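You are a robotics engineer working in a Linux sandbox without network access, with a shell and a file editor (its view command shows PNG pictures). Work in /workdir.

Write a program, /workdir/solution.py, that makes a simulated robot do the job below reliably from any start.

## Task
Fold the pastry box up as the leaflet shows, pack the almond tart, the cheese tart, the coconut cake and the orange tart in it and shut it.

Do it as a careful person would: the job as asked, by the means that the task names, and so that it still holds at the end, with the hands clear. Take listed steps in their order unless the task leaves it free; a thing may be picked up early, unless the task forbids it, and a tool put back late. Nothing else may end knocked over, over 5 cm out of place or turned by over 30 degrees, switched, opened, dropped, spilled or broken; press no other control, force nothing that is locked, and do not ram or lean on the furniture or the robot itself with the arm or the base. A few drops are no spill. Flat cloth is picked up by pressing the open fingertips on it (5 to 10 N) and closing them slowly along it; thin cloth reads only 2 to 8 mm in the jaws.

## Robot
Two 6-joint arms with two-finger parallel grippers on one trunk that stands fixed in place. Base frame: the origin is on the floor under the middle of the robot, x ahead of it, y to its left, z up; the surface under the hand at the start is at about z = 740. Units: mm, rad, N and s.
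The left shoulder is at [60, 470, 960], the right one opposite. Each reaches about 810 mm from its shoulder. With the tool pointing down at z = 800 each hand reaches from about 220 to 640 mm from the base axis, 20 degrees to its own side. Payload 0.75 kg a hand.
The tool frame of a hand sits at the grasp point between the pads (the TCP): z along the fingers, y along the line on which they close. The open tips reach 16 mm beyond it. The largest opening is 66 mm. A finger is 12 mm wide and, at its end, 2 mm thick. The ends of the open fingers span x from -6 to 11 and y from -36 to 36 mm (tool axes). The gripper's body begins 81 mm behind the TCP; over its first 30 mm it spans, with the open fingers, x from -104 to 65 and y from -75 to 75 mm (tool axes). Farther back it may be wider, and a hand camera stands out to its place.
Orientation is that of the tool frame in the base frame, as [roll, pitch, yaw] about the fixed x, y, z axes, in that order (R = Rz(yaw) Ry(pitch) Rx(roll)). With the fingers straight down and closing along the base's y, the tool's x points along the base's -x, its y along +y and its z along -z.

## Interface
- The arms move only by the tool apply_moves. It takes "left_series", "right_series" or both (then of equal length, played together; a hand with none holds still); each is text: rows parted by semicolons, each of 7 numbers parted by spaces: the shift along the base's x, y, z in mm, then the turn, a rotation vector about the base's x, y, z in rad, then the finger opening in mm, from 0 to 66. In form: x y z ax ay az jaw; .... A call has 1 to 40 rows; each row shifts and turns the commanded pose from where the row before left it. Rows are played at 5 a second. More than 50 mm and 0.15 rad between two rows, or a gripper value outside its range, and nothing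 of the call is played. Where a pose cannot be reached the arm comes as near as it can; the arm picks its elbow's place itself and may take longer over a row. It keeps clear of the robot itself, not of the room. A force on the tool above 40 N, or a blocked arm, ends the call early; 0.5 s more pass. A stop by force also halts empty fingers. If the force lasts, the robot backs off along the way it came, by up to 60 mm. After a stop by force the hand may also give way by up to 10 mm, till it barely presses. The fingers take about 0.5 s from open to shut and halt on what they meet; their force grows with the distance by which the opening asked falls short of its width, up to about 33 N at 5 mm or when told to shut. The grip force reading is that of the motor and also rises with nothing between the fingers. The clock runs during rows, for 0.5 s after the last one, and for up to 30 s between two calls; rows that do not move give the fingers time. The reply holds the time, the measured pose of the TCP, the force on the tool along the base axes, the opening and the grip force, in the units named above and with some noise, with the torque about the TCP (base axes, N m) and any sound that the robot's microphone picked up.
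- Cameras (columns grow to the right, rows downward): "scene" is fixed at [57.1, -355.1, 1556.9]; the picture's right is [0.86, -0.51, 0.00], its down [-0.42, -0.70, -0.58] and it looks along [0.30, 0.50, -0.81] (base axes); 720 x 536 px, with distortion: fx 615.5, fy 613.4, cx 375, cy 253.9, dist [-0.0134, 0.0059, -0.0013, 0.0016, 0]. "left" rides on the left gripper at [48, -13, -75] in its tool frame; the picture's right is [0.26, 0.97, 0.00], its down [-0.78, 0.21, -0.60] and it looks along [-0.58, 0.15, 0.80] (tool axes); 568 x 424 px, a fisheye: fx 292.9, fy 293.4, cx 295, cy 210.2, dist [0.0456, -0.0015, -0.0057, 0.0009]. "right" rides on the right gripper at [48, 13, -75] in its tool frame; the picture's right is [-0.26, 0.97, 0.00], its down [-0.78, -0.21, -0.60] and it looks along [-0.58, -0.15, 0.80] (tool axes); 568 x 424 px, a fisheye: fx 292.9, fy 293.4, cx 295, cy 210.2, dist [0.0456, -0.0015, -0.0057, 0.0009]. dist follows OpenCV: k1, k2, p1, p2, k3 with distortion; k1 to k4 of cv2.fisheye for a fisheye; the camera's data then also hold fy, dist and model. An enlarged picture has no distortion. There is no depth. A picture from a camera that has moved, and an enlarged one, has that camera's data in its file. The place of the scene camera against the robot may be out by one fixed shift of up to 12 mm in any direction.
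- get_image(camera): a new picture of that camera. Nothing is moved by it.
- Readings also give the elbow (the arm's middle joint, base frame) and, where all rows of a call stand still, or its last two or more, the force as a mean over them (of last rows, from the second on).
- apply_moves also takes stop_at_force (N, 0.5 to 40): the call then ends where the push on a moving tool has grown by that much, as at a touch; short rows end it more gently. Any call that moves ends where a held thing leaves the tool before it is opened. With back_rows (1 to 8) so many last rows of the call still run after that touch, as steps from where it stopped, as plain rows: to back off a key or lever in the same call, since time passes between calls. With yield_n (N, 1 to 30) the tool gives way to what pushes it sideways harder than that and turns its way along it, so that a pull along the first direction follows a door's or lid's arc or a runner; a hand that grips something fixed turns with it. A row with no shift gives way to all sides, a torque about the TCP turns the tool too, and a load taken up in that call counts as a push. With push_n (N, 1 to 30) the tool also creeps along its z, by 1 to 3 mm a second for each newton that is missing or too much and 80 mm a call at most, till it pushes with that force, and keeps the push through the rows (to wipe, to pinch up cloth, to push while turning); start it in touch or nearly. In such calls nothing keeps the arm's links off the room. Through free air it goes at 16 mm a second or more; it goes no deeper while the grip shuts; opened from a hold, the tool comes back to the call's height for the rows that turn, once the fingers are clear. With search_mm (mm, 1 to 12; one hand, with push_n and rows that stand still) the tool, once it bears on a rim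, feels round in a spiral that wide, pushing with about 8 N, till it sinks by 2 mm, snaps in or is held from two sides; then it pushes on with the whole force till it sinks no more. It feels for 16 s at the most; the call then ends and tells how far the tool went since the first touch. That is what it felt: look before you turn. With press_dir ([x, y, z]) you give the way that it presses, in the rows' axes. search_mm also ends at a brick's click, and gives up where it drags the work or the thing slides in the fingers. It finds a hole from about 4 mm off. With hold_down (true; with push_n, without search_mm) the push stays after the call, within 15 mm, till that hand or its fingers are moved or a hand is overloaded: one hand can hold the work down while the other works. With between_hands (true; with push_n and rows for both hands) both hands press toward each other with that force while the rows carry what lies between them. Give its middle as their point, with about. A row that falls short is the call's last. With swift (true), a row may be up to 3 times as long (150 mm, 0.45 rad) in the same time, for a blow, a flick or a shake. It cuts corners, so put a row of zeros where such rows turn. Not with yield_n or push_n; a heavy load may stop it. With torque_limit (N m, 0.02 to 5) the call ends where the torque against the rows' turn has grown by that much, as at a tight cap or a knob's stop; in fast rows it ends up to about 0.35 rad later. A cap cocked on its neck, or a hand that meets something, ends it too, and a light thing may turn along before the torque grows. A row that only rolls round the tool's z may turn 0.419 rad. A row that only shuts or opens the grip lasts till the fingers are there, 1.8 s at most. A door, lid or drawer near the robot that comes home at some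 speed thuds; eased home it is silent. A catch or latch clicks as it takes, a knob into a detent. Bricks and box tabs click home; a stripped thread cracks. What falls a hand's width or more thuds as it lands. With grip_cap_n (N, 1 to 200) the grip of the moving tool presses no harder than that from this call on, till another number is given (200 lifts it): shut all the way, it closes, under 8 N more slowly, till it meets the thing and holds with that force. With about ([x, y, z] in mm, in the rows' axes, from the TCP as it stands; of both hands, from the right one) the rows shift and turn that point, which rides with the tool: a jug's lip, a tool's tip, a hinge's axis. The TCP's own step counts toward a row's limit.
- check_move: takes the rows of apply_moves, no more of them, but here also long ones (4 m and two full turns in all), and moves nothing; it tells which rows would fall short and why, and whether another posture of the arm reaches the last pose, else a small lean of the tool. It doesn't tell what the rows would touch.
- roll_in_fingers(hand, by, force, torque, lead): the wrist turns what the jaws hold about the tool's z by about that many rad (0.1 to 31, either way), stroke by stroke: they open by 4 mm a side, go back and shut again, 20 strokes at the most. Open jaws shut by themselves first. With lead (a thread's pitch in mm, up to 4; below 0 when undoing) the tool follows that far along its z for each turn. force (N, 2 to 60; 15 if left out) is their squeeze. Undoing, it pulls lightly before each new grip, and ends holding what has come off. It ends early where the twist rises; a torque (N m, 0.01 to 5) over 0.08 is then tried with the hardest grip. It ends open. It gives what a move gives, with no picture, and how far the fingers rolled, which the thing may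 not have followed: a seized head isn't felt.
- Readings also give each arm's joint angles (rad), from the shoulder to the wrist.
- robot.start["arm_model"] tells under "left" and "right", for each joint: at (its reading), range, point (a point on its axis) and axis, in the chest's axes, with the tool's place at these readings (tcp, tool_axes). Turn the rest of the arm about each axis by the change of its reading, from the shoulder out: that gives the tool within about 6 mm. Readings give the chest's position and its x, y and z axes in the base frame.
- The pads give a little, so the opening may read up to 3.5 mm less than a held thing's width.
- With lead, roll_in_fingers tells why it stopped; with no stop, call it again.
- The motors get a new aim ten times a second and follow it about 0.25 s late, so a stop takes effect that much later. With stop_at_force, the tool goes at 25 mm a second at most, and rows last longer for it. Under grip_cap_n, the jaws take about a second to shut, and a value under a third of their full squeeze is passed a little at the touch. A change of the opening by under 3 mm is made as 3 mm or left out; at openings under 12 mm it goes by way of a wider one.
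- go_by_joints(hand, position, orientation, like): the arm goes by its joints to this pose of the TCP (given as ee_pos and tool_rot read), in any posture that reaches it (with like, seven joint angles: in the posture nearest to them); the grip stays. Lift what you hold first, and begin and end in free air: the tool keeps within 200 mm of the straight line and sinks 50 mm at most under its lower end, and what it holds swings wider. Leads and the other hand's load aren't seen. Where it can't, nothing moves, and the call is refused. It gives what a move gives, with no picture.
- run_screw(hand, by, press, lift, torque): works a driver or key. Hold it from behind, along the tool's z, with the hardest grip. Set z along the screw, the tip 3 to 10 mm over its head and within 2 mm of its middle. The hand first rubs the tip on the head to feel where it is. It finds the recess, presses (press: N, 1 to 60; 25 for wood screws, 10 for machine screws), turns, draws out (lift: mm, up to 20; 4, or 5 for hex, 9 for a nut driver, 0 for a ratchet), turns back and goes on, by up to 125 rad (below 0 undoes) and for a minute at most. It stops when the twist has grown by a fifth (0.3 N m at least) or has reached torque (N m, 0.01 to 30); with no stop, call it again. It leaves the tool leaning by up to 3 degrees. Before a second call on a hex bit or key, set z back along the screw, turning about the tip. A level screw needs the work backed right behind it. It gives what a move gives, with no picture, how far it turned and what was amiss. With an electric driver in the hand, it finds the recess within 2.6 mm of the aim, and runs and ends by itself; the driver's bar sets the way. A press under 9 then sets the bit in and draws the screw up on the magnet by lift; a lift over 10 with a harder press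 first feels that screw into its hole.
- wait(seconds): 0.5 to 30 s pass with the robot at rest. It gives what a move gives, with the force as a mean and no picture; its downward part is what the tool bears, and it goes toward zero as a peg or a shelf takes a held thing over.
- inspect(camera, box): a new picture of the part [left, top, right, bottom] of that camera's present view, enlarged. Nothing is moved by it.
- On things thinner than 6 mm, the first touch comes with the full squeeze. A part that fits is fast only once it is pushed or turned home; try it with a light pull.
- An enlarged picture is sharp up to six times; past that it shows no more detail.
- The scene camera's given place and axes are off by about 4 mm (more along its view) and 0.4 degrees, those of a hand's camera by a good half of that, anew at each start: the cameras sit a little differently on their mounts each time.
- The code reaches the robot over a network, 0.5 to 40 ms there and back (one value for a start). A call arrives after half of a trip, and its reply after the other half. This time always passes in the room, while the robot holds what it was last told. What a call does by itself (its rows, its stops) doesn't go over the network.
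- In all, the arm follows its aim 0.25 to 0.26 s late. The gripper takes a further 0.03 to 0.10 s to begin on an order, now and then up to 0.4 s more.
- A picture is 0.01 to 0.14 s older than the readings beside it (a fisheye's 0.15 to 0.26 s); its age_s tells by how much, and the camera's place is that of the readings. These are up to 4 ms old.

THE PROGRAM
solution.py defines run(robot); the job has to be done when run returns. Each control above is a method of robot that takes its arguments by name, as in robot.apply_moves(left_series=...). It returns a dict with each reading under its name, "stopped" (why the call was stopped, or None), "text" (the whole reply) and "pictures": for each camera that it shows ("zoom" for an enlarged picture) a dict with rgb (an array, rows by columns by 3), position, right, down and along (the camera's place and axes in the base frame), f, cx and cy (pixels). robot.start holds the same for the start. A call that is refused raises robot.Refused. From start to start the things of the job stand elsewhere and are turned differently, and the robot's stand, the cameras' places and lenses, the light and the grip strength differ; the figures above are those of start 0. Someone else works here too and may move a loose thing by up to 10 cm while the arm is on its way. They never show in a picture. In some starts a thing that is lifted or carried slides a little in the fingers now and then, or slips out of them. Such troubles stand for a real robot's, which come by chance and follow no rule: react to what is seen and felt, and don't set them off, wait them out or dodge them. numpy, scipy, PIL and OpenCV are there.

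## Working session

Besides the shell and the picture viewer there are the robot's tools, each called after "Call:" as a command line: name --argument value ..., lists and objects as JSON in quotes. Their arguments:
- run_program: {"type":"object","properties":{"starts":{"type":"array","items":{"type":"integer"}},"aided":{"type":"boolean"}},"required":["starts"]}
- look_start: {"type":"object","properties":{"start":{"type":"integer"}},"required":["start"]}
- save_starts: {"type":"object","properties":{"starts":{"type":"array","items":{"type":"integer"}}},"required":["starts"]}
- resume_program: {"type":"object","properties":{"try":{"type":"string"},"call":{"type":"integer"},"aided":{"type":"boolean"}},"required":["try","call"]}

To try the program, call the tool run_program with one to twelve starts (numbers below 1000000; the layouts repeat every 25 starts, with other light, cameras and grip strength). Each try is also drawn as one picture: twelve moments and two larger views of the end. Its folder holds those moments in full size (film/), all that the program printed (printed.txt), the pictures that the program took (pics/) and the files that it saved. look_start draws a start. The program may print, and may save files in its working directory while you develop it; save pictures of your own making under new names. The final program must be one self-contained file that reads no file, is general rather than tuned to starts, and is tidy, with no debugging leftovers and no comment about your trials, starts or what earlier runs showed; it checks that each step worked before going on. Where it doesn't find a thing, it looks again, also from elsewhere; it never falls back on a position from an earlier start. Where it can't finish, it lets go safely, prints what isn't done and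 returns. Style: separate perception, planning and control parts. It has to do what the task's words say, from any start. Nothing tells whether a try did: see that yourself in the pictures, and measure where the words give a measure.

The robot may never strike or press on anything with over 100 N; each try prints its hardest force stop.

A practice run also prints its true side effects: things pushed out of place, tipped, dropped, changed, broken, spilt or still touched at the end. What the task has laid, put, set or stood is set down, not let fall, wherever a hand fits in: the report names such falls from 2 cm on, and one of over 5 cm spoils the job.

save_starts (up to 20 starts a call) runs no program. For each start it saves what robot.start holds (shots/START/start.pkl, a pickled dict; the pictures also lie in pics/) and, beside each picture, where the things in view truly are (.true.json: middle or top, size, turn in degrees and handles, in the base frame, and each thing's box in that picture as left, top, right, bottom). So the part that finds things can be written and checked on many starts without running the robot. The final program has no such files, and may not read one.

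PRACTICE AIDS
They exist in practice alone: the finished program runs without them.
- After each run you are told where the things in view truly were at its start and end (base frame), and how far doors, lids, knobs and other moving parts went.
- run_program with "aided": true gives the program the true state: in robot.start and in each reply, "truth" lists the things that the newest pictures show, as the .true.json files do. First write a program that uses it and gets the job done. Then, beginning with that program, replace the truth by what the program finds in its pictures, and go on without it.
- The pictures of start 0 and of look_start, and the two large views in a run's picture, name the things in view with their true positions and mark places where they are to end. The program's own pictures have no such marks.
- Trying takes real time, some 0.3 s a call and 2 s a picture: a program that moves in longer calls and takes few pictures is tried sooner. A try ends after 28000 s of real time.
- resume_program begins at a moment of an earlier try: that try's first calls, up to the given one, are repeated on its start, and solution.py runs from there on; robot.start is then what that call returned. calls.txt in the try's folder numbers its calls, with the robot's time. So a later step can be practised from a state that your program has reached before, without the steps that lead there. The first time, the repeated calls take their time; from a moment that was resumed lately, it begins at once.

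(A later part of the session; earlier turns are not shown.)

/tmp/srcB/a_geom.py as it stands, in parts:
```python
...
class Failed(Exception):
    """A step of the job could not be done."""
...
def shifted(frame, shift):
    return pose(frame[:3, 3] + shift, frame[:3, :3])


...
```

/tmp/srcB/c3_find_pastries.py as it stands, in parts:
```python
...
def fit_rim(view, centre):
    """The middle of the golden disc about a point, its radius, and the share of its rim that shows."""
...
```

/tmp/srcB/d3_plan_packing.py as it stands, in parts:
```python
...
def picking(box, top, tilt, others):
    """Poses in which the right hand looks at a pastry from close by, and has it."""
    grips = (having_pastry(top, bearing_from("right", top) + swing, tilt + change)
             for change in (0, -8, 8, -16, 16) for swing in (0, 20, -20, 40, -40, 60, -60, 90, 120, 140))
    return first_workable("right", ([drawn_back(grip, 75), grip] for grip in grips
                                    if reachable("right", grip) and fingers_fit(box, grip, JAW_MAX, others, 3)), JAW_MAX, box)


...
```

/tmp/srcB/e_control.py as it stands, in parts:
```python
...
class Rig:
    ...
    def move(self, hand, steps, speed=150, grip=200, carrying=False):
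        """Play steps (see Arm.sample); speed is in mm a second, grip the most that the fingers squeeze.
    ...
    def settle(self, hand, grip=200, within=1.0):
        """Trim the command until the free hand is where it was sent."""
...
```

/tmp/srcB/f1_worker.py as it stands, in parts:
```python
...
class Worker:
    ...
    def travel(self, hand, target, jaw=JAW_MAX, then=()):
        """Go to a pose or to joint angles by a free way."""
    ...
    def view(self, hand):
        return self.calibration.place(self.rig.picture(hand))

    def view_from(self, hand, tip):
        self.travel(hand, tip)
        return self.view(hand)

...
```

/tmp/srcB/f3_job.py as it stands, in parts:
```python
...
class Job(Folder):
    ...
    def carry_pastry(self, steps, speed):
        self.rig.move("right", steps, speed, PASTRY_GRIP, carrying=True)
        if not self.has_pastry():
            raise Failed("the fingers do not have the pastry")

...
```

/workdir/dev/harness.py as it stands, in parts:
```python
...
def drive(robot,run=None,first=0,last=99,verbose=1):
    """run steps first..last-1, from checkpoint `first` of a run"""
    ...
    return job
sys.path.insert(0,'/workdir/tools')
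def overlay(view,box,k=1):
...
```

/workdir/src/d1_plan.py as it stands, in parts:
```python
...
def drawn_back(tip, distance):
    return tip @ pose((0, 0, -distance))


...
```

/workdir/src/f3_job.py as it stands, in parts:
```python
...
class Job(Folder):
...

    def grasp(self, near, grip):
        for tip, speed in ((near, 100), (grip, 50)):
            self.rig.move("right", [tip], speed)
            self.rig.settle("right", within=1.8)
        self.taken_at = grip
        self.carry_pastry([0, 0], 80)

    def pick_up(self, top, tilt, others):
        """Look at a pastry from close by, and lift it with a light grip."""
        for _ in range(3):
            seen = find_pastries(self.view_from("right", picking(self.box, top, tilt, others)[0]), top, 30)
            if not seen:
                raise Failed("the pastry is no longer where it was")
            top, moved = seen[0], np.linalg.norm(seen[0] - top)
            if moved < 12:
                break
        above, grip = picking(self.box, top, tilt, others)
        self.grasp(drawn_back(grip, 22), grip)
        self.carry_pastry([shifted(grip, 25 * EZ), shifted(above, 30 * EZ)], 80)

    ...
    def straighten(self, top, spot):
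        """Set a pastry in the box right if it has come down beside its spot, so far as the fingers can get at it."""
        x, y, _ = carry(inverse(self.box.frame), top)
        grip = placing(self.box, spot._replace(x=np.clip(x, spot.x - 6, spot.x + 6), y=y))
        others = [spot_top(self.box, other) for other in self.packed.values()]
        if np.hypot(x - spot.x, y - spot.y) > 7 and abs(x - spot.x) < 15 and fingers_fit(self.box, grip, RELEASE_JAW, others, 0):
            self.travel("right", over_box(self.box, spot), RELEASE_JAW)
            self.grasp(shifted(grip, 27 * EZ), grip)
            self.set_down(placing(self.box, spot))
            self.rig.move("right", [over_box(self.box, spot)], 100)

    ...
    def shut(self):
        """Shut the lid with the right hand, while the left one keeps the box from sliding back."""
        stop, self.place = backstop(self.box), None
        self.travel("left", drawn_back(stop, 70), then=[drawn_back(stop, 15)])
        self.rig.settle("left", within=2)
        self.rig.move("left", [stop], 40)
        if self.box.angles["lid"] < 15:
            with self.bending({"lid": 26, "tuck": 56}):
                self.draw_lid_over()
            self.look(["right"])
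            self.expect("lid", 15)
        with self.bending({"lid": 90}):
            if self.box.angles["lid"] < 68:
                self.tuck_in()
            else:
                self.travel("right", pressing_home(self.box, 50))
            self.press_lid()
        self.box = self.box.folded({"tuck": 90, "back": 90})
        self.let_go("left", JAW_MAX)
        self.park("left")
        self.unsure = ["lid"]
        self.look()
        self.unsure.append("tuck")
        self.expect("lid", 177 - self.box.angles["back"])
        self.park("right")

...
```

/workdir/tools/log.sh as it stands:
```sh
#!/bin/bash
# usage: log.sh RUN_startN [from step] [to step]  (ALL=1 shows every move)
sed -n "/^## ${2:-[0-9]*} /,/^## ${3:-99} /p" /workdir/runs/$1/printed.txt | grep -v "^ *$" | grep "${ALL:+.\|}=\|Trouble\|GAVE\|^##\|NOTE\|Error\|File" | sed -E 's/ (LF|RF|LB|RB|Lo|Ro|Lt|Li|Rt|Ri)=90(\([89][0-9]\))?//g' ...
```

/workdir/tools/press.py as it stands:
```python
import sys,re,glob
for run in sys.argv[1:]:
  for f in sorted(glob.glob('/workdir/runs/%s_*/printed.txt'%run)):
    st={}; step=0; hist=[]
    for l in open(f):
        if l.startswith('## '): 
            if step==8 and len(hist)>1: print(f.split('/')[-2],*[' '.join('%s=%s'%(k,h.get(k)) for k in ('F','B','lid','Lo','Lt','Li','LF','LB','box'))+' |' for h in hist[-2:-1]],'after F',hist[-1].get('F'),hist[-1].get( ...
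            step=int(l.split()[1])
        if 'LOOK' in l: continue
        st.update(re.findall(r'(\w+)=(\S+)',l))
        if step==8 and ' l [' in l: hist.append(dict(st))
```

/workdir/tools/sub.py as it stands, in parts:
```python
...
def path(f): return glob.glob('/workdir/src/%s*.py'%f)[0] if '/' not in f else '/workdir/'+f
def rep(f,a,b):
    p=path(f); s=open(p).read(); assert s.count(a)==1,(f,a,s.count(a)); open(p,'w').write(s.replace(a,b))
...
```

Call:
run_program --starts '[27,28,34,45,48,32,40,49]' --aided true

```text
start 27: the program ran to its end; ended at 1191 s after 652 calls; force stops 0; side effects: pastry almond broken; picture: runs/079_start27/film.png
truly, at the start (base frame, mm): pastry box middle [382.0, 119.0, 741.0], turned -63.0 degrees; almond tart middle [345.0, -190.0, 755.0], turned 0.0 degrees; pastry box inside top [386.0, 121.0, 743.0], turned -63.0 degrees; cheese tart middle [345.0, -280.0, 755.0], turned 40.0 degrees; coconut cake middle [445.0, -190.0, 755.0], turned 80.0 degrees; orange tart middle [445.0, -280.0, 755.0], turned 120.0 degrees; red staff t-shirt middle [438.0, -487.0, 784.0], its own corners (two of the hem, then the upper outer ends) [[429.0, -393.0, 744.0], [457.0, -497.0, 742.0], [308.0, -406.0, 752.0], [497.0, -417.0, 741.0]], the middle of its top edge [405.0, -598.0, 745.0], 12% lying open; pastry box front wall middle [296.0, 76.0, 741.0], turned to 0.0 degrees (shut 90.0, open 0.0); pastry box right front ear middle [350.0, -31.0, 741.0], turned to -0.0 degrees (shut 90.0, open 0.0); small baking tray middle [395.0, -235.0, 745.0], turned -90.0 degrees; pastry box right outer wall middle [438.0, 8.0, 741.0], turned to 0.0 degrees (shut 90.0, open 0.0); pastry box right wall top middle [453.0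, -22.0, 741.0], turned to 0.0 degrees (shut 90.0, open 0.0); pastry box back wall middle [469.0, 163.0, 741.0], turned to -0.0 degrees (shut 90.0, open 0.0); pastry box left front ear middle [243.0, 184.0, 741.0], turned to -0.0 degrees (shut 90.0, open 0.0); pastry box right inner wall middle [468.0, -52.0, 741.0], turned to 0.0 degrees (shut 90.0, open 0.0); pastry box left outer wall middle [327.0, 230.0, 741.0], turned to 0.0 degrees (shut 90.0, open 0.0)
truly, at the end (base frame, mm): pastry box middle [322.0, 66.0, 741.0], turned -1.0 degrees; pastry box inside top [322.0, 70.0, 743.0], turned -1.0 degrees; coconut cake middle [355.0, 93.0, 754.0], turned 76.0 degrees; orange tart middle [292.0, 95.0, 754.0], turned 147.0 degrees; red staff t-shirt middle [438.0, -487.0, 784.0], its own corners (two of the hem, then the upper outer ends) [[429.0, -393.0, 744.0], [457.0, -497.0, 742.0], [308.0, -406.0, 752.0], [497.0, -417.0, 741.0]], the middle of its top edge [405.0, -598.0, 745.0], 12% lying open; small baking tray middle [395.0, -235.0, 745.0], turned -90.0 degrees
truly, parts that move: pastry box front wall turns from 90 (shut) to 0 (open) degrees: 0 at the start, 0 to 149.1 on the way, 89.1 at the end; pastry box right front ear turns from 90 (shut) to 0 (open) degrees: -0 at the start, -31.2 to 146.9 on the way, 89.6 at the end; pastry box right outer wall turns from 90 (shut) to 0 (open) degrees: 0 at the start, -0.5 to 90.4 on the way, 89.6 at the end; pastry box right wall top turns from 90 (shut) to 0 (open) degrees: 0 at the start, -0.6 to 99 on the way, 93.4 at the end; pastry box back wall turns from 90 (shut) to 0 (open) degrees: -0 at the start, -0 to 148.9 on the way, 91.2 at the end; pastry box left front ear turns from 90 (shut) to 0 (open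) degrees: -0 at the start, -32.1 to 147.1 on the way, 89.6 at the end; pastry box right inner wall turns from 90 (shut) to 0 (open) degrees: 0 at the start, 0 to 109.6 on the way, 85.9 at the end; pastry box left outer wall turns from 90 (shut) to 0 (open) degrees: 0 at the start, 0 to 90.4 on the way, 89.6 at the end

start 28: the program ran to its end; ended at 1163 s after 638 calls; force stops 0; side effects: none; picture: runs/079_start28/film.png
truly, at the start (base frame, mm): pastry box middle [356.0, 138.0, 741.0], turned -75.0 degrees; almond tart middle [341.0, -297.0, 755.0], turned 82.0 degrees; pastry box inside top [360.0, 139.0, 743.0], turned -75.0 degrees; cheese tart middle [430.0, -310.0, 755.0], turned 122.0 degrees; coconut cake middle [355.0, -198.0, 755.0], turned 162.0 degrees; orange tart middle [444.0, -211.0, 755.0], turned -158.0 degrees; red staff t-shirt middle [438.0, -487.0, 784.0], its own corners (two of the hem, then the upper outer ends) [[429.0, -393.0, 744.0], [457.0, -497.0, 742.0], [308.0, -406.0, 752.0], [497.0, -417.0, 741.0]], the middle of its top edge [405.0, -598.0, 745.0], 12% lying open; small baking tray middle [392.0, -254.0, 745.0], turned -8.0 degrees; pastry box front wall middle [262.0, 113.0, 741.0], turned to 0.0 degrees (shut 90.0, open 0.0); pastry box right front ear middle [293.0, -3.0, 741.0], turned to -0.0 degrees (shut 90.0, open 0.0); pastry box right outer wall middle [387.0, 18.0, 741.0], turned to 0.0 degrees (shut 90.0, open 0.0); pastry box right wall top middle [396.0, -15.0, 741.0], turned to 0.0 degrees (shut 90.0, open 0.0); pastry box left front ear middle [233.0, 229.0, 741.0], turned to -0.0 degrees (shut 90.0, open 0.0); pastry box right inner wall middle [404.0, -47.0, 741.0], turned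 to 0.0 degrees (shut 90.0, open 0.0); pastry box back wall middle [450.0, 162.0, 741.0], turned to -0.0 degrees (shut 90.0, open 0.0); pastry box left outer wall middle [324.0, 258.0, 741.0], turned to 0.0 degrees (shut 90.0, open 0.0)
truly, at the end (base frame, mm): pastry box middle [325.0, 63.0, 741.0], turned -1.0 degrees; pastry box inside top [326.0, 67.0, 743.0], turned -1.0 degrees; cheese tart middle [292.0, 99.0, 754.0], turned 155.0 degrees; orange tart middle [359.0, 97.0, 754.0], turned -157.0 degrees; red staff t-shirt middle [438.0, -487.0, 784.0], its own corners (two of the hem, then the upper outer ends) [[429.0, -393.0, 744.0], [457.0, -497.0, 742.0], [308.0, -406.0, 752.0], [497.0, -417.0, 741.0]], the middle of its top edge [405.0, -598.0, 745.0], 12% lying open; small baking tray middle [392.0, -254.0, 745.0], turned -8.0 degrees
truly, parts that move: pastry box front wall turns from 90 (shut) to 0 (open) degrees: 0 at the start, 0 to 148.2 on the way, 89.1 at the end; pastry box right front ear turns from 90 (shut) to 0 (open) degrees: -0 at the start, -27.8 to 144 on the way, 89.6 at the end; pastry box right outer wall turns from 90 (shut) to 0 (open) degrees: 0 at the start, -0.2 to 90.4 on the way, 89.6 at the end; pastry box right wall top turns from 90 (shut) to 0 (open) degrees: 0 at the start, -0.3 to 99.2 on the way, 93.4 at the end; pastry box left front ear turns from 90 (shut) to 0 (open) degrees: -0 at the start, -29 to 147.3 on the way, 89.6 at the end; pastry box right inner wall turns from 90 (shut) to 0 (open) degrees: 0 at the start, 0 to 109.5 on the way, 85.9 at the end; pastry box back wall turns from 90 (shut) to 0 (open) degrees: -0 at the start, -0.2 to 151.9 on the way, 91.2 at the end; pastry box left outer wall turns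 from 90 (shut) to 0 (open) degrees: 0 at the start, 0 to 90.4 on the way, 89.6 at the end

start 34: the program ran to its end; ended at 1197 s after 675 calls; force stops 0; side effects: none; picture: runs/079_start34/film.png
truly, at the start (base frame, mm): pastry box middle [392.0, 125.0, 741.0], turned -62.0 degrees; almond tart middle [490.0, -197.0, 755.0], turned -9.0 degrees; pastry box inside top [396.0, 127.0, 743.0], turned -62.0 degrees; cheese tart middle [476.0, -286.0, 755.0], turned 31.0 degrees; coconut cake middle [589.0, -213.0, 755.0], turned 71.0 degrees; orange tart middle [574.0, -302.0, 755.0], turned 111.0 degrees; pastry box front wall middle [307.0, 80.0, 741.0], turned to 0.0 degrees (shut 90.0, open 0.0); pastry box right front ear middle [363.0, -25.0, 741.0], turned to -0.0 degrees (shut 90.0, open 0.0); pastry box right outer wall middle [450.0, 16.0, 741.0], turned to 0.0 degrees (shut 90.0, open 0.0); pastry box left front ear middle [252.0, 187.0, 741.0], turned to -0.0 degrees (shut 90.0, open 0.0); pastry box right wall top middle [466.0, -14.0, 741.0], turned to 0.0 degrees (shut 90.0, open 0.0); pastry box left outer wall middle [335.0, 235.0, 741.0], turned to 0.0 degrees (shut 90.0, open 0.0); pastry box back wall middle [478.0, 171.0, 741.0], turned to -0.0 degrees (shut 90.0, open 0.0); small baking tray middle [532.0, -250.0, 745.0], turned -99.0 degrees; pastry box right inner wall middle [481.0, -44.0, 741.0], turned to 0.0 degrees (shut 90.0, open 0.0); pastry box right back ear middle [533.0, 64.0, 741.0], turned to 0.0 degrees (shut 90.0, open 0.0)
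truly, at the end (base frame, mm): pastry box middle [331.0, 63.0, 741.0], turned -3.0 degrees; pastry box inside top [331.0, 67.0, 743.0], turned -3.0 degrees; coconut cake middle [364.0, 97.0, 754.0], turned 100.0 degrees; red staff t-shirt middle [488.0, -487.0, 784.0], its own corners (two of the hem, then the upper outer ends) [[479.0, -393.0, 744.0], [507.0, -497.0, 742.0], [358.0, -406.0, 752.0], [547.0, -417.0, 741.0]], the middle of its top edge [455.0, -598.0, 745.0], 12% lying open; small baking tray middle [532.0, -250.0, 745.0], turned -99.0 degrees
truly, parts that move: pastry box front wall turns from 90 (shut) to 0 (open) degrees: 0 at the start, -0.2 to 150 on the way, 89.3 at the end; pastry box right front ear turns from 90 (shut) to 0 (open) degrees: -0 at the start, -35.2 to 141.4 on the way, 89.6 at the end; pastry box right outer wall turns from 90 (shut) to 0 (open) degrees: 0 at the start, -0.3 to 90.4 on the way, 89.6 at the end; pastry box left front ear turns from 90 (shut) to 0 (open) degrees: -0 at the start, -36 to 147.4 on the way, 89.6 at the end; pastry box right wall top turns from 90 (shut) to 0 (open) degrees: 0 at the start, -0.2 to 99.1 on the way, 93 at the end; pastry box left outer wall turns from 90 (shut) to 0 (open) degrees: 0 at the start, 0 to 90.4 on the way, 89.6 at the end; pastry box back wall turns from 90 (shut) to 0 (open) degrees: -0 at the start, -0 to 153.7 on the way, 91.1 at the end; pastry box right inner wall turns from 90 (shut) to 0 (open) degrees: 0 at the start, 0 to 109.9 on the way, 86.3 at the end

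start 45: the program ran to its end; ended at 1191 s after 633 calls; force stops 0; side effects: none; picture: runs/079_start45/film.png
truly, at the start (base frame, mm): pastry box middle [355.0, 163.0, 741.0], turned -75.0 degrees; almond tart middle [404.0, -305.0, 755.0], turned 157.0 degrees; pastry box inside top [359.0, 164.0, 743.0], turned -75.0 degrees; cheese tart middle [439.0, -222.0, 755.0], turned -163.0 degrees; coconut cake middle [312.0, -267.0, 755.0], turned -123.0 degrees; orange tart middle [347.0, -184.0, 755.0], turned -83.0 degrees; pastry box right outer wall middle [387.0, 43.0, 741.0], turned to 0.0 degrees (shut 90.0, open 0.0); pastry box right wall top middle [395.0, 11.0, 741.0], turned to 0.0 degrees (shut 90.0, open 0.0); pastry box right front ear middle [293.0, 23.0, 741.0], turned to -0.0 degrees (shut 90.0, open 0.0); pastry box right inner wall middle [404.0, -22.0, 741.0], turned to 0.0 degrees (shut 90.0, open 0.0); pastry box front wall middle [262.0, 139.0, 741.0], turned to 0.0 degrees (shut 90.0, open 0.0); pastry box right back ear middle [478.0, 72.0, 741.0], turned to 0.0 degrees (shut 90.0, open 0.0); small baking tray middle [375.0, -245.0, 745.0], turned 67.0 degrees; pastry box back wall middle [449.0, 188.0, 741.0], turned to -0.0 degrees (shut 90.0, open 0.0); pastry box right lid wing middle [570.0, 112.0, 741.0], turned to 0.0 degrees (shut 90.0, open 0.0); pastry box left outer wall middle [324.0, 283.0, 741.0], turned to 0.0 degrees (shut 90.0, open 0.0)
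truly, at the end (base frame, mm): pastry box middle [337.0, 77.0, 741.0], turned 0.0 degrees; almond tart middle [367.0, 48.0, 754.0], turned -147.0 degrees; pastry box inside top [337.0, 81.0, 743.0], turned 0.0 degrees; cheese tart middle [370.0, 107.0, 754.0], turned -159.0 degrees; red staff t-shirt middle [388.0, -487.0, 784.0], its own corners (two of the hem, then the upper outer ends) [[379.0, -393.0, 744.0], [407.0, -497.0, 742.0], [258.0, -406.0, 752.0], [447.0, -417.0, 741.0]], the middle of its top edge [355.0, -598.0, 745.0], 12% lying open; small baking tray middle [375.0, -245.0, 745.0], turned 67.0 degrees
truly, parts that move: pastry box right outer wall turns from 90 (shut) to 0 (open) degrees: 0 at the start, -3 to 90.4 on the way, 89.6 at the end; pastry box right wall top turns from 90 (shut) to 0 (open) degrees: 0 at the start, -0.4 to 99.1 on the way, 93.2 at the end; pastry box right front ear turns from 90 (shut) to 0 (open) degrees: -0 at the start, -40 to 147.2 on the way, 89.6 at the end; pastry box right inner wall turns from 90 (shut) to 0 (open) degrees: 0 at the start, 0 to 107.2 on the way, 86.1 at the end; pastry box front wall turns from 90 (shut) to 0 (open) degrees: 0 at the start, -0.1 to 151.1 on the way, 89.1 at the end; pastry box right back ear turns from 90 (shut) to 0 (open) degrees: 0 at the start, -38.5 to 146 on the way, 89.6 at the end; pastry box back wall turns from 90 (shut) to 0 (open) degrees: -0 at the start, -0.1 to 150.6 on the way, 91.2 at the end; pastry box right lid wing turns from 90 (shut) to 0 (open) degrees: 0 at the start, -0.1 to 158.5 on the way, 94.4 at the end

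start 48: the program ran to its end; ended at 1228 s after 673 calls; force stops 0; side effects: none; picture: runs/079_start48/film.png
truly, at the start (base frame, mm): pastry box middle [303.0, 73.0, 741.0], turned -100.0 degrees; almond tart middle [444.0, -324.0, 755.0], turned -178.0 degrees; pastry box inside top [307.0, 72.0, 743.0], turned -100.0 degrees; cheese tart middle [440.0, -234.0, 755.0], turned -138.0 degrees; coconut cake middle [344.0, -328.0, 755.0], turned -98.0 degrees; orange tart middle [340.0, -238.0, 755.0], turned -58.0 degrees; pastry box back wall middle [399.0, 55.0, 741.0], turned to -0.0 degrees (shut 90.0, open 0.0); pastry box right back ear middle [376.0, -62.0, 741.0], turned to 0.0 degrees (shut 90.0, open 0.0); pastry box right outer wall middle [281.0, -49.0, 741.0], turned to 0.0 degrees (shut 90.0, open 0.0); pastry box right wall top middle [275.0, -83.0, 741.0], turned to 0.0 degrees (shut 90.0, open 0.0); pastry box right lid wing middle [475.0, -65.0, 741.0], turned to 0.0 degrees (shut 90.0, open 0.0); pastry box lid middle [492.0, 38.0, 741.0], turned to 0.0 degrees (shut 90.0, open 0.0); pastry box right inner wall middle [269.0, -115.0, 741.0], turned to 0.0 degrees (shut 90.0, open 0.0); small baking tray middle [392.0, -281.0, 745.0], turned 92.0 degrees; pastry box front wall middle [208.0, 90.0, 741.0], turned to 0.0 degrees (shut 90.0, open 0.0); pastry box right front ear middle [187.0, -28.0, 741.0], turned to -0.0 degrees (shut 90.0, open 0.0)
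truly, at the end (base frame, mm): pastry box middle [330.0, 64.0, 741.0], turned -1.0 degrees; almond tart middle [295.0, 103.0, 754.0], turned -139.0 degrees; pastry box inside top [330.0, 68.0, 743.0], turned -1.0 degrees; cheese tart middle [359.0, 101.0, 754.0], turned -135.0 degrees; red staff t-shirt middle [388.0, -537.0, 784.0], its own corners (two of the hem, then the upper outer ends) [[379.0, -443.0, 744.0], [407.0, -547.0, 742.0], [258.0, -456.0, 752.0], [447.0, -467.0, 741.0]], the middle of its top edge [355.0, -648.0, 745.0], 12% lying open; small baking tray middle [392.0, -281.0, 745.0], turned 92.0 degrees
truly, parts that move: pastry box back wall turns from 90 (shut) to 0 (open) degrees: -0 at the start, -0 to 152.3 on the way, 91 at the end; pastry box right back ear turns from 90 (shut) to 0 (open) degrees: 0 at the start, -45 to 155.4 on the way, 89.6 at the end; pastry box right outer wall turns from 90 (shut) to 0 (open) degrees: 0 at the start, -0.6 to 90.4 on the way, 89.6 at the end; pastry box right wall top turns from 90 (shut) to 0 (open) degrees: 0 at the start, -0.2 to 99.1 on the way, 92.9 at the end; pastry box right lid wing turns from 90 (shut) to 0 (open) degrees: 0 at the start, 0 to 159 on the way, 94.8 at the end; pastry box lid turns from 90 (shut) to 0 (open) degrees: 0 at the start, -34.2 to 91.1 on the way, 91.1 at the end; pastry box right inner wall turns from 90 (shut) to 0 (open) degrees: 0 at the start, 0 to 110.6 on the way, 86.4 at the end; pastry box front wall turns from 90 (shut) to 0 (open) degrees: 0 at the start, 0 to 150.5 on the way, 89.4 at the end

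start 32: the program ran to its end; ended at 1169 s after 630 calls; force stops 0; side effects: none; picture: runs/079_start32/film.png
truly, at the start (base frame, mm): pastry box middle [371.0, 314.0, 741.0], turned -122.0 degrees; almond tart middle [505.0, -91.0, 755.0], turned -150.0 degrees; pastry box inside top [374.0, 312.0, 743.0], turned -122.0 degrees; cheese tart middle [460.0, -13.0, 755.0], turned -110.0 degrees; coconut cake middle [418.0, -141.0, 755.0], turned -70.0 degrees; orange tart middle [373.0, -63.0, 755.0], turned -30.0 degrees; small baking tray middle [439.0, -77.0, 745.0], turned 120.0 degrees; pastry box right back ear middle [390.0, 162.0, 741.0], turned to 0.0 degrees (shut 90.0, open 0.0); pastry box right outer wall middle [306.0, 209.0, 741.0], turned to 0.0 degrees (shut 90.0, open 0.0); pastry box right wall top middle [288.0, 180.0, 741.0], turned to 0.0 degrees (shut 90.0, open 0.0); pastry box right inner wall middle [271.0, 151.0, 741.0], turned to 0.0 degrees (shut 90.0, open 0.0); pastry box back wall middle [454.0, 263.0, 741.0], turned to -0.0 degrees (shut 90.0, open 0.0); pastry box right front ear middle [227.0, 262.0, 741.0], turned to -0.0 degrees (shut 90.0, open 0.0); pastry box right lid wing middle [482.0, 123.0, 741.0], turned to 0.0 degrees (shut 90.0, open 0.0); red staff t-shirt middle [388.0, -337.0, 784.0], its own corners (two of the hem, then the upper outer ends) [[379.0, -243.0, 744.0], [407.0, -347.0, 742.0], [258.0, -256.0, 752.0], [447.0, -267.0, 741.0]], the middle of its top edge [355.0, -448.0, 745.0], 12% lying open; pastry box front wall middle [288.0, 365.0, 741.0], turned to 0.0 degrees (shut 90.0, open 0.0)
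truly, at the end (base frame, mm): pastry box middle [307.0, 101.0, 741.0], turned 2.0 degrees; pastry box inside top [306.0, 105.0, 743.0], turned 2.0 degrees; cheese tart middle [336.0, 140.0, 754.0], turned -81.0 degrees; coconut cake middle [272.0, 76.0, 754.0], turned -16.0 degrees; red staff t-shirt middle [388.0, -337.0, 784.0], its own corners (two of the hem, then the upper outer ends) [[379.0, -243.0, 744.0], [407.0, -347.0, 742.0], [258.0, -256.0, 752.0], [447.0, -267.0, 741.0]], the middle of its top edge [355.0, -448.0, 745.0], 12% lying open
truly, parts that move: pastry box right back ear turns from 90 (shut) to 0 (open) degrees: 0 at the start, -45.8 to 146.5 on the way, 89.6 at the end; pastry box right outer wall turns from 90 (shut) to 0 (open) degrees: 0 at the start, -2.4 to 90.3 on the way, 89.6 at the end; pastry box right wall top turns from 90 (shut) to 0 (open) degrees: 0 at the start, -0.4 to 99.3 on the way, 93.3 at the end; pastry box right inner wall turns from 90 (shut) to 0 (open) degrees: 0 at the start, 0 to 106.9 on the way, 86 at the end; pastry box back wall turns from 90 (shut) to 0 (open) degrees: -0 at the start, -0 to 152.4 on the way, 91 at the end; pastry box right front ear turns from 90 (shut) to 0 (open) degrees: -0 at the start, -39.1 to 145.1 on the way, 89.6 at the end; pastry box right lid wing turns from 90 (shut) to 0 (open) degrees: 0 at the start, -0.5 to 157.7 on the way, 94 at the end; pastry box front wall turns from 90 (shut) to 0 (open) degrees: 0 at the start, 0 to 150.9 on the way, 89.4 at the end

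start 40: the program ran to its end; ended at 1375 s after 722 calls; force stops 0; side effects: none; picture: runs/079_start40/film.png
truly, at the start (base frame, mm): pastry box middle [331.0, 312.0, 741.0], turned -93.0 degrees; almond tart middle [394.0, -14.0, 755.0], turned -82.0 degrees; pastry box inside top [335.0, 311.0, 743.0], turned -93.0 degrees; cheese tart middle [305.0, -26.0, 755.0], turned -42.0 degrees; coconut cake middle [408.0, -113.0, 755.0], turned -2.0 degrees; orange tart middle [319.0, -125.0, 755.0], turned 38.0 degrees; pastry box back wall middle [428.0, 307.0, 741.0], turned to -0.0 degrees (shut 90.0, open 0.0); small baking tray middle [356.0, -70.0, 745.0], turned -172.0 degrees; pastry box right back ear middle [422.0, 188.0, 741.0], turned to 0.0 degrees (shut 90.0, open 0.0); pastry box right outer wall middle [326.0, 188.0, 741.0], turned to 0.0 degrees (shut 90.0, open 0.0); pastry box lid middle [524.0, 303.0, 741.0], turned to 0.0 degrees (shut 90.0, open 0.0); pastry box left back ear middle [432.0, 427.0, 741.0], turned to 0.0 degrees (shut 90.0, open 0.0); pastry box left outer wall middle [337.0, 435.0, 741.0], turned to 0.0 degrees (shut 90.0, open 0.0); pastry box right inner wall middle [323.0, 121.0, 741.0], turned to 0.0 degrees (shut 90.0, open 0.0); pastry box front wall middle [235.0, 316.0, 741.0], turned to 0.0 degrees (shut 90.0, open 0.0); pastry box right wall top middle [324.0, 154.0, 741.0], turned to 0.0 degrees (shut 90.0, open 0.0)
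truly, at the end (base frame, mm): pastry box middle [288.0, 85.0, 741.0], turned 6.0 degrees; almond tart middle [317.0, 123.0, 754.0], turned -73.0 degrees; pastry box inside top [287.0, 89.0, 743.0], turned 6.0 degrees; cheese tart middle [253.0, 117.0, 754.0], turned -41.0 degrees; orange tart middle [255.0, 58.0, 754.0], turned 85.0 degrees; red staff t-shirt middle [388.0, -337.0, 784.0], its own corners (two of the hem, then the upper outer ends) [[379.0, -243.0, 744.0], [407.0, -347.0, 742.0], [258.0, -256.0, 752.0], [447.0, -267.0, 741.0]], the middle of its top edge [355.0, -448.0, 745.0], 12% lying open
truly, parts that move: pastry box back wall turns from 90 (shut) to 0 (open) degrees: -0 at the start, -0 to 152.5 on the way, 91.2 at the end; pastry box right back ear turns from 90 (shut) to 0 (open) degrees: 0 at the start, -46.2 to 146.4 on the way, 89.6 at the end; pastry box right outer wall turns from 90 (shut) to 0 (open) degrees: 0 at the start, -0.2 to 90.4 on the way, 89.6 at the end; pastry box lid turns from 90 (shut) to 0 (open) degrees: 0 at the start, -31.9 to 90.9 on the way, 90.8 at the end; pastry box left back ear turns from 90 (shut) to 0 (open) degrees: 0 at the start, -46.5 to 150.3 on the way, 89.6 at the end; pastry box left outer wall turns from 90 (shut) to 0 (open) degrees: 0 at the start, 0 to 90.4 on the way, 89.6 at the end; pastry box right inner wall turns from 90 (shut) to 0 (open) degrees: 0 at the start, 0 to 106.6 on the way, 85.9 at the end; pastry box front wall turns from 90 (shut) to 0 (open) degrees: 0 at the start, 0 to 146.9 on the way, 89.1 at the end

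start 49: the program ran to its end; ended at 1264 s after 696 calls; force stops 0; side effects: none; picture: runs/079_start49/film.png
truly, at the start (base frame, mm): pastry box middle [327.0, 240.0, 741.0], turned -59.0 degrees; almond tart middle [459.0, -187.0, 755.0], turned 178.0 degrees; pastry box inside top [330.0, 243.0, 743.0], turned -59.0 degrees; cheese tart middle [463.0, -97.0, 755.0], turned -142.0 degrees; coconut cake middle [359.0, -183.0, 755.0], turned -102.0 degrees; orange tart middle [363.0, -93.0, 755.0], turned -62.0 degrees; small baking tray middle [411.0, -140.0, 745.0], turned 88.0 degrees; pastry box right front ear middle [306.0, 89.0, 741.0], turned to -0.0 degrees (shut 90.0, open 0.0); pastry box right outer wall middle [390.0, 134.0, 741.0], turned to 0.0 degrees (shut 90.0, open 0.0); pastry box front wall middle [244.0, 191.0, 741.0], turned to 0.0 degrees (shut 90.0, open 0.0); pastry box right wall top middle [408.0, 105.0, 741.0], turned to 0.0 degrees (shut 90.0, open 0.0); pastry box right inner wall middle [425.0, 76.0, 741.0], turned to 0.0 degrees (shut 90.0, open 0.0); pastry box right back ear middle [470.0, 186.0, 741.0], turned to 0.0 degrees (shut 90.0, open 0.0); pastry box back wall middle [410.0, 290.0, 741.0], turned to -0.0 degrees (shut 90.0, open 0.0); pastry box left front ear middle [183.0, 294.0, 741.0], turned to -0.0 degrees (shut 90.0, open 0.0); pastry box left outer wall middle [264.0, 347.0, 741.0], turned to 0.0 degrees (shut 90.0, open 0.0)
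truly, at the end (base frame, mm): pastry box middle [331.0, 69.0, 741.0], turned -1.0 degrees; almond tart middle [292.0, 102.0, 754.0], turned -158.0 degrees; pastry box inside top [331.0, 73.0, 743.0], turned -1.0 degrees; cheese tart middle [360.0, 99.0, 754.0], turned -149.0 degrees; orange tart middle [360.0, 42.0, 754.0], turned -31.0 degrees; red staff t-shirt middle [388.0, -387.0, 784.0], its own corners (two of the hem, then the upper outer ends) [[379.0, -293.0, 744.0], [407.0, -397.0, 742.0], [258.0, -306.0, 752.0], [447.0, -317.0, 741.0]], the middle of its top edge [355.0, -498.0, 745.0], 12% lying open; small baking tray middle [411.0, -140.0, 745.0], turned 88.0 degrees
truly, parts that move: pastry box right front ear turns from 90 (shut) to 0 (open) degrees: -0 at the start, -35.8 to 147.4 on the way, 89.6 at the end; pastry box right outer wall turns from 90 (shut) to 0 (open) degrees: 0 at the start, -0.5 to 90.4 on the way, 89.6 at the end; pastry box front wall turns from 90 (shut) to 0 (open) degrees: 0 at the start, 0 to 150.1 on the way, 89.1 at the end; pastry box right wall top turns from 90 (shut) to 0 (open) degrees: 0 at the start, -0.6 to 99.2 on the way, 93.1 at the end; pastry box right inner wall turns from 90 (shut) to 0 (open) degrees: 0 at the start, 0 to 110.1 on the way, 86.2 at the end; pastry box right back ear turns from 90 (shut) to 0 (open) degrees: 0 at the start, -34.3 to 147.2 on the way, 89.6 at the end; pastry box back wall turns from 90 (shut) to 0 (open) degrees: -0 at the start, -0.6 to 149.6 on the way, 91.3 at the end; pastry box left front ear turns from 90 (shut) to 0 (open) degrees: -0 at the start, -36.8 to 145.2 on the way, 89.6 at the end
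```

```bash
cd /workdir; grep -h -c "" /dev/null; for d in runs/079_*; do echo "$(basename $d): $(grep -c '^== ck' $d/printed.txt) steps"; grep "Trouble\|GAVE\|Error" $d/printed.txt | cut -c1-150; done
```

```text
0
079_start27: 20 steps
Trouble in packing the almond tart: the fingers do not have the pastry.
079_start28: 20 steps
079_start32: 20 steps
079_start34: 20 steps
079_start40: 20 steps
Trouble in shutting the box: the crease of the lid stands at 86 degrees.
Trouble in shutting the box: the crease of the lid stands at 85 degrees.
Trouble in shutting the box: the crease of the lid stands at 87 degrees.
079_start45: 20 steps
079_start48: 20 steps
Trouble in packing the orange tart: the fingers do not have the pastry.
079_start49: 20 steps
Trouble in bringing the flat box into reach: the crease of the left back ear stands at 2 degrees.
Trouble in packing the coconut cake: the pastry is no longer where it was.
```

```bash
cd /workdir && cp -r src bak/src_079; ALL=1 W=130 tools/log.sh 079_start27 15 16 | head -16; W=100 tools/log.sh 079_start40 19 20 | grep "LOOK\|Trouble"; python3 tools/press.py 079 | grep -o "Lt=[0-9.]*" | paste -sd' '
```

```text
## 15 packing the almond tart
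  480 r [-258 -30 33] e[-0 -1 0] F10 j65.9 alm=(386,-225,755,0)
  481 r [-252 -37 19] e[3 -5 8] F19 j65.9 alm=(392,-220,751,2)
  482 r [-252 -36 19] e[3 -5 7] F17 j65.8 
  483 r [-255 -30 8] e[-0 2 -3] F4 j65.9 alm=(401,-230,751,0)
  484 r [-257 -29 8] e[-2 2 -3] F5 j65.9 
  485 r [-255 -33 14] e[-0 -1 2] F8 j65.9 
  486 r [-255 -33 14] e[-0 -2 3] F7 j0.0 
Trouble in packing the almond tart: the fingers do not have the pastry.
  487 r [-254 -35 17] e[1 -2 2] F9 j30.0 
  488 r [-259 -31 41] e[-1 -1 0] F12 j30.0 
  489 r [-262 -26 67] e[-0 0 -0] F12 j30.0 
  490 r [-265 -23 94] e[-0 1 1] F8 j30.0 
  498 LOOK 0.78 [ 326.    74.4 -271.1] [323.  71.  89.] F=91 B=91(89) lid=-18(-15) tuck=54(56) Lw=90 Rw=94 0.6s
  508 r [-294 -83 33] e[3 0 -0] F12 j65.9 
  509 r [-294 -84 32] e[2 -0 -1] F10 j65.9 
  623 LOOK 0.77 [ 302.9  105.2 -267.8] [296. 108.  93.] F=91 B=91 lid=26 tuck=57 Lw=93(90) Rw=92 2.1
  652 LOOK 0.71 [ 296.4   96.  -267.8] [289. 100.  93.] F=89 B=91 lid=86(91) tuck=90 Lw=93(90) Rw=92
Trouble in shutting the box: the crease of the lid stands at 86 degrees.
  660 LOOK 0.78 [ 295.7   96.3 -267.2] [289. 100.  93.] F=89 B=92 lid=87(91) tuck=85(89) Lw=93(90) R
  675 LOOK 0.75 [ 297.    93.4 -267.6] [289.  96.  94.] F=88 B=92 lid=85(91) tuck=90 Lw=93(90) Rw=92
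Trouble in shutting the box: the crease of the lid stands at 85 degrees.
  683 LOOK 0.75 [ 296.4   91.5 -268. ] [289.  96.  94.] F=91(89) B=90 lid=86(91) tuck=89 Lw=93(90) R
  698 LOOK 0.78 [ 295.9   86.8 -266.7] [288.  92.  95.] F=90 B=90 lid=87(91) tuck=90 Lw=93(90) Rw=92
Trouble in shutting the box: the crease of the lid stands at 87 degrees.
  706 LOOK 0.76 [ 295.7   86.4 -267.1] [288.  92.  95.] F=91(89) B=90 lid=86(91) tuck=89 Lw=93(90) R
  721 LOOK 0.70 [ 295.1   79.6 -265.2] [288.  85.  96.] F=91(89) B=91 lid=87(91) tuck=90 Lw=93(90) R
Lt=95.2 Lt=95.1 Lt=95.3 Lt=95.1 Lt=95.2 Lt=95.2 Lt=95.3 Lt=95.1
```

```bash
cd /workdir; cat src/c3_find_pastries.py src/d3_plan_packing.py
```

```text
# ---------------------------------------------------------------------------
# Perception: the pastries, which are golden discs when seen from above
# ---------------------------------------------------------------------------

PASTRY_RADIUS, PASTRY_TOP, TRAY_SIZE = 26.0, TABLE + 24, vec(200, 220, 10)
# The pastries in the order of packing, with the logarithm of red, green and blue of each one's filling, less their mean.
PASTRIES = {"almond tart": (-0.17, -0.23, 0.0), "cheese tart": (0.06, 0.11, -0.15),
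            "coconut cake": (0.07, 0.26, 0.6), "orange tart": (0.05, -0.14, -0.44)}
SPOKES = np.array([level(angle) for angle in range(0, 360, 10)])


def goldenness(view, points):
    """How golden the picture is at these points; not a number beyond its borders."""
    _, green, blue = np.moveaxis(view.rgb, -1, 0)
    pixels = np.moveaxis(view.project(points), -1, 0)[::-1]
    return ndimage.map_coordinates(np.log((green + 25) / (blue + 25)), pixels, order=1, cval=np.nan)


def fit_rim(view, centre):
    """The middle of the golden disc about a point, its radius, and the share of its rim that shows."""
    radii = PASTRY_RADIUS + np.arange(-7, 7, 0.2)
    for _ in range(2):
        profile = goldenness(view, centre + SPOKES[:, None] * radii[:, None])
        drop = np.nan_to_num(-ndimage.gaussian_filter1d(np.minimum(profile, profile[:, -1:] + 0.28), 4, axis=1, order=1))
        rim = (centre + SPOKES * radii[drop.argmax(1), None])[drop.max(1) > 0.003, :2]

        def misses(values):
            return np.linalg.norm(rim - values[:2], axis=1) - values[2]

        values = prior = vec(*centre[:2], PASTRY_RADIUS)
        for tolerance in (3, 1):
            values = solve(misses, values, prior, vec(10, 10, 2), tolerance)
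        centre = vec(*values[:2], centre[2])
    return centre, values[2], np.sum(np.abs(misses(values)) < 1.5) / len(SPOKES)


def find_pastries(view, around, reach):
    """The middles of the tops of the pastries that stand within reach of a point."""
    grid = level_grid(around, reach + 32, 2.0) + EZ * PASTRY_TOP
    gold = goldenness(view, grid)
    inner, outer = (np.array([np.roll(gold, np.rint(-spoke[:2] * radius / 2).astype(int), (0, 1)) for spoke in SPOKES[::2]])
                    for radius in (PASTRY_RADIUS - 3.5, PASTRY_RADIUS + 4.5))
    score = np.percentile(np.nan_to_num(inner - outer), 25, axis=0)[16:-16, 16:-16]
    peaks = (score == ndimage.maximum_filter(score, 31)) & (score > 0.06)
    fits = [fit_rim(view, centre) for centre in grid[16:-16, 16:-16][peaks]]
    return [centre for centre, _, shown in fits if shown > 0.55]


def filling_colour(view, top):
    cells = view.cells(view.project(top + SPOKES[:, None] * vec(5, 10, 15)[:, None]))
    return np.log(np.median(view.rgb[cells], (0, 1)) + 10)


def tell_apart(names, colours):
    """For each of these pastries, the index of the colour that is most like its own."""
    known = np.array([PASTRIES[name] for name in names])
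    return min(itertools.permutations(range(len(colours)), len(names)),
               key=lambda order: np.var(np.take(colours, order, 0) - known, 0).sum())


def find_tray(view, around):
    """Points along the rim of the tray that lies about a point."""
    corners = vec((1, 1, 0), (1, -1, 0), (-1, -1, 0), (-1, 1, 0)) * TRAY_SIZE / 2
    rim = np.linspace(corners, np.roll(corners, -1, 0), 12, endpoint=False).reshape(-1, 3)
    tangents = np.tile(unit(np.roll(corners, -1, 0) - corners), (12, 1))
    middles = level_grid(around, 45, 5.0).reshape(-1, 1, 3) + EZ * (TABLE + TRAY_SIZE[2])
    turns = [turn(EZ * rad(angle)).T for angle in range(0, 180, 3)]
    scores = np.array([view.support(middles + rim @ axes, tangents @ axes, 2)[0].mean(1) for axes in turns])
    angle, place = np.unravel_index(scores.argmax(), scores.shape)
    return middles[place] + rim @ turns[angle]
# ---------------------------------------------------------------------------
# Planning: packing the box and shutting it
# ---------------------------------------------------------------------------

# Where the pastries go on the box's floor, back row first, and how the hand then leans to clear the walls and the lid.
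Spot = namedtuple("Spot", "x y swing tilt")
SPOTS = [Spot(32, -31, -13, 32), Spot(32, 31, 10, 32), Spot(-24, -31, -6, 12), Spot(-24, 31, 6, 12)]
RELEASE_JAW = 59


def packing_place(box, tray, pastries):
    """The place beside the tray where the box faces the right shoulder with most room and reach to spare."""
    origin = box.at(0, 0, 0)
    tips = [("right", placing(origin, spot)) for spot in SPOTS] + [("left", handle(origin))]
    wrists = np.array([carry(tip @ inverse(TCP_TO_TIP), -WRIST_TO_TCP * EZ) for _, tip in tips])
    shoulders = [SHOULDER[hand] for hand, _ in tips]
    bulk = np.vstack([carry(tip, HAND_BODY[hand]) for hand, tip in tips] + [block((-WALL_X, 0, TABLE), (WALL_X, OUTER_Y, TABLE))])
    things = np.vstack([tray, *(top + SPOKES * PASTRY_RADIUS for top in pastries)])

    def spare(place):
        frame = pose((*place[:2], 0), turn(EZ * rad(place[2])))
        room = (np.abs(carry(inverse(frame), things))[:, :2] - (WALL_X, OUTER_Y)).max(1).min() - 4
        reach = FULL_SPAN - np.linalg.norm(carry(frame, wrists) - shoulders, axis=1).max()
        return min(room, reach, stand_gaps(carry(frame, bulk)).min())

    return max(((x, y, bearing_from("right", vec(x, y, 0)) + swing - 360) for x, y, swing
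                in itertools.product(range(290, 360, 4), range(50, 200, 3), range(0, 26, 5))), key=spare)


def spot_for(top, others, free):
    """The free spot for a pastry: those that stand farthest are taken with most lean, and so go to the back."""
    farther = sum(np.linalg.norm(other - SHOULDER["right"]) > np.linalg.norm(top - SHOULDER["right"]) for other in others)
    return free[farther]


def spot_top(box, spot):
    return carry(box.frame, (spot.x, spot.y, PASTRY_TOP - TABLE))


def having_pastry(top, heading, tilt):
    """The pose of the hand that has a pastry by the rim of its top."""
    return pointing(top - 2 * EZ, leaning(heading, tilt), level(heading + 90)) @ pose((-1.7, 0, 11))


def fingers_fit(box, grip, jaw, others, margin):
    """Whether the right hand's fingers go in between the box and the other pastries."""
    fingers = arm_points("right", backward("right", grip), jaw)[:2 * len(FINGER)]
    low = fingers[fingers[:, 2] < PASTRY_TOP + 2 * margin, :2]
    return gaps(fingers, box).min() > 0 and all(
        np.linalg.norm(low - other[:2], axis=1).min() > PASTRY_RADIUS + margin for other in others)


def picking(box, top, tilt, others):
    """Poses in which the right hand looks at a pastry from close by, and has it."""
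    grips = (having_pastry(top, bearing_from("right", top) + swing, tilt + change)
             for change in (0, -8, 8, -16, 16) for swing in (0, 20, -20, 40, -40, 60, -60, 90, 120, 140))
    return first_workable("right", ([drawn_back(grip, 75), grip] for grip in grips
                                    if reachable("right", grip) and fingers_fit(box, grip, JAW_MAX, others, 3)), JAW_MAX, box)


def placing(box, spot, height=0):
    """The pose of the right hand that has a pastry at a height over its spot."""
    return having_pastry(spot_top(box, spot) + height * EZ, box.heading + spot.swing, spot.tilt)


def over_box(box, spot):
    """The pose in which the right hand brings a pastry over the box, between the front wall and the tuck."""
    return placing(box, spot._replace(x=-11, tilt=max(spot.tilt, 24)), 80)


def inside_gaze(box):
    """The pose from which the right hand's camera sees the whole floor of the box."""
    return box.frame @ pointing((-35, 0, 153), leaning(0, 10), EY)


def backstop(box):
    """The pose of the open left hand whose fingertips keep the box from sliding back."""
    return box.frame @ pointing((WALL_X + 2, 0, 44), leaning(180, 55), EY)


def on_tuck(box, lid, tuck):
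    return carry(box.folded({"lid": lid, "tuck": tuck}).panel_frames()["tuck"], (TUCK_X + 32, 0, 0))


def tuck_push(box, lid, tuck):
    """The pose of the open hand whose fore fingertip, on the outside of the tuck, has the lid and the tuck at these angles."""
    tilt = np.interp(lid, (-15, 15), (50, 38))
    return by_finger(on_tuck(box, lid, tuck), box.heading, tilt, JAW_MAX, -1, finger=1), JAW_MAX


def tuck_pinch(box, lid, tuck):
    """The pose and opening of the hand whose rear fingertip is on the tuck, while the fore one comes to hold the lid down."""
    tilt = 28
    jaw = min((32 * np.sin(rad(tuck)) + 2) / np.cos(rad(lid - tilt)) + 1.2 * max(52 - lid, 0) + 0.8 * max(95 - tuck, 0), JAW_MAX)
    return by_finger(on_tuck(box, lid, tuck), box.heading, tilt, jaw, -1), jaw


def pressing_home(box, lid):
    """The pose of the open hand whose fore fingertip presses the lid down to an angle."""
    point = carry(box.folded({"lid": lid}).panel_frames()["lid"], (TUCK_X - 30, 0, 0))
    return by_finger(point, box.heading, 20, JAW_MAX, -1, finger=1)
```

```bash
cd /workdir && cat > /tmp/e1.py <<'EOF'
import sys; sys.path.insert(0,'/workdir/tools')
from sub import *
rep('f3','''    def grasp(self, near, grip):
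        for tip, speed in ((near, 100), (grip, 50)):
            self.rig.move("right", [tip], speed)
            self.rig.settle("right", within=1.8)
        self.taken_at = grip
        self.carry_pastry([0, 0], 80)

    def pick_up(self, top, tilt, others):
        """Look at a pastry from close by, and lift it with a light grip."""
        for _ in range(3):
            seen = find_pastries(self.view_from("right", picking(self.box, top, tilt, others)[0]), top, 30)
            if not seen:
                raise Failed("the pastry is no longer where it was")
            top, moved = seen[0], np.linalg.norm(seen[0] - top)
            if moved < 12:
                break
        above, grip = picking(self.box, top, tilt, others)
        self.grasp(drawn_back(grip, 22), grip)
''','''    def come_to(self, tip, speed):
        self.rig.move("right", [tip], speed)
        self.rig.settle("right", within=1.8)

    def grasp(self, grip):
        self.come_to(grip, 50)
        self.taken_at = grip
        self.carry_pastry([0, 0], 80)

    def sight(self, top, within):
        """Where the right hand's camera now sees a pastry."""
        for seen in find_pastries(self.view("right"), top, within):
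            if np.linalg.norm(seen - top) < within:
                return seen
        raise Failed("the pastry is no longer where it was")

    def pick_up(self, top, tilt, others):
        """Look at a pastry from above and again from where the fingers all but reach it, and lift it with a light grip."""
        self.travel("right", picking(self.box, top, tilt, others)[0])
        top = self.sight(top, 25)
        above, grip = picking(self.box, top, tilt, others)
        self.come_to(drawn_back(grip, 24), 100)
        self.sight(top, 7)
        self.grasp(grip)
''')
rep('f3','''            self.grasp(shifted(grip, 27 * EZ), grip)
''','''            self.come_to(shifted(grip, 27 * EZ), 100)
            self.grasp(grip)
''')
rep('f3','177 - self.box','174 - self.box')
EOF
python3 /tmp/e1.py
cat >> dev/harness.py <<'EOF'
_find=find_pastries
def find_pastries(view,around,reach):
    r=_find(view,around,reach)
    if reach<40 and '/runs/' in os.getcwd(): print('   SIGHT =',reach,around[:2],[(x-around)[:2] for x in r],['%.2f'%fit_rim(view,x)[2] for x in r])
    return r
EOF
cat > solution.py <<'EOF'
import sys; sys.path.insert(0,'/workdir/dev')
from harness import *
@guarded
def run(robot):
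    job=drive(robot,'079_start27',15,19)
EOF
grep "== ck 15" runs/079_start27/printed.txt
```

```text
== ck 15 call 470 t 934.3
```

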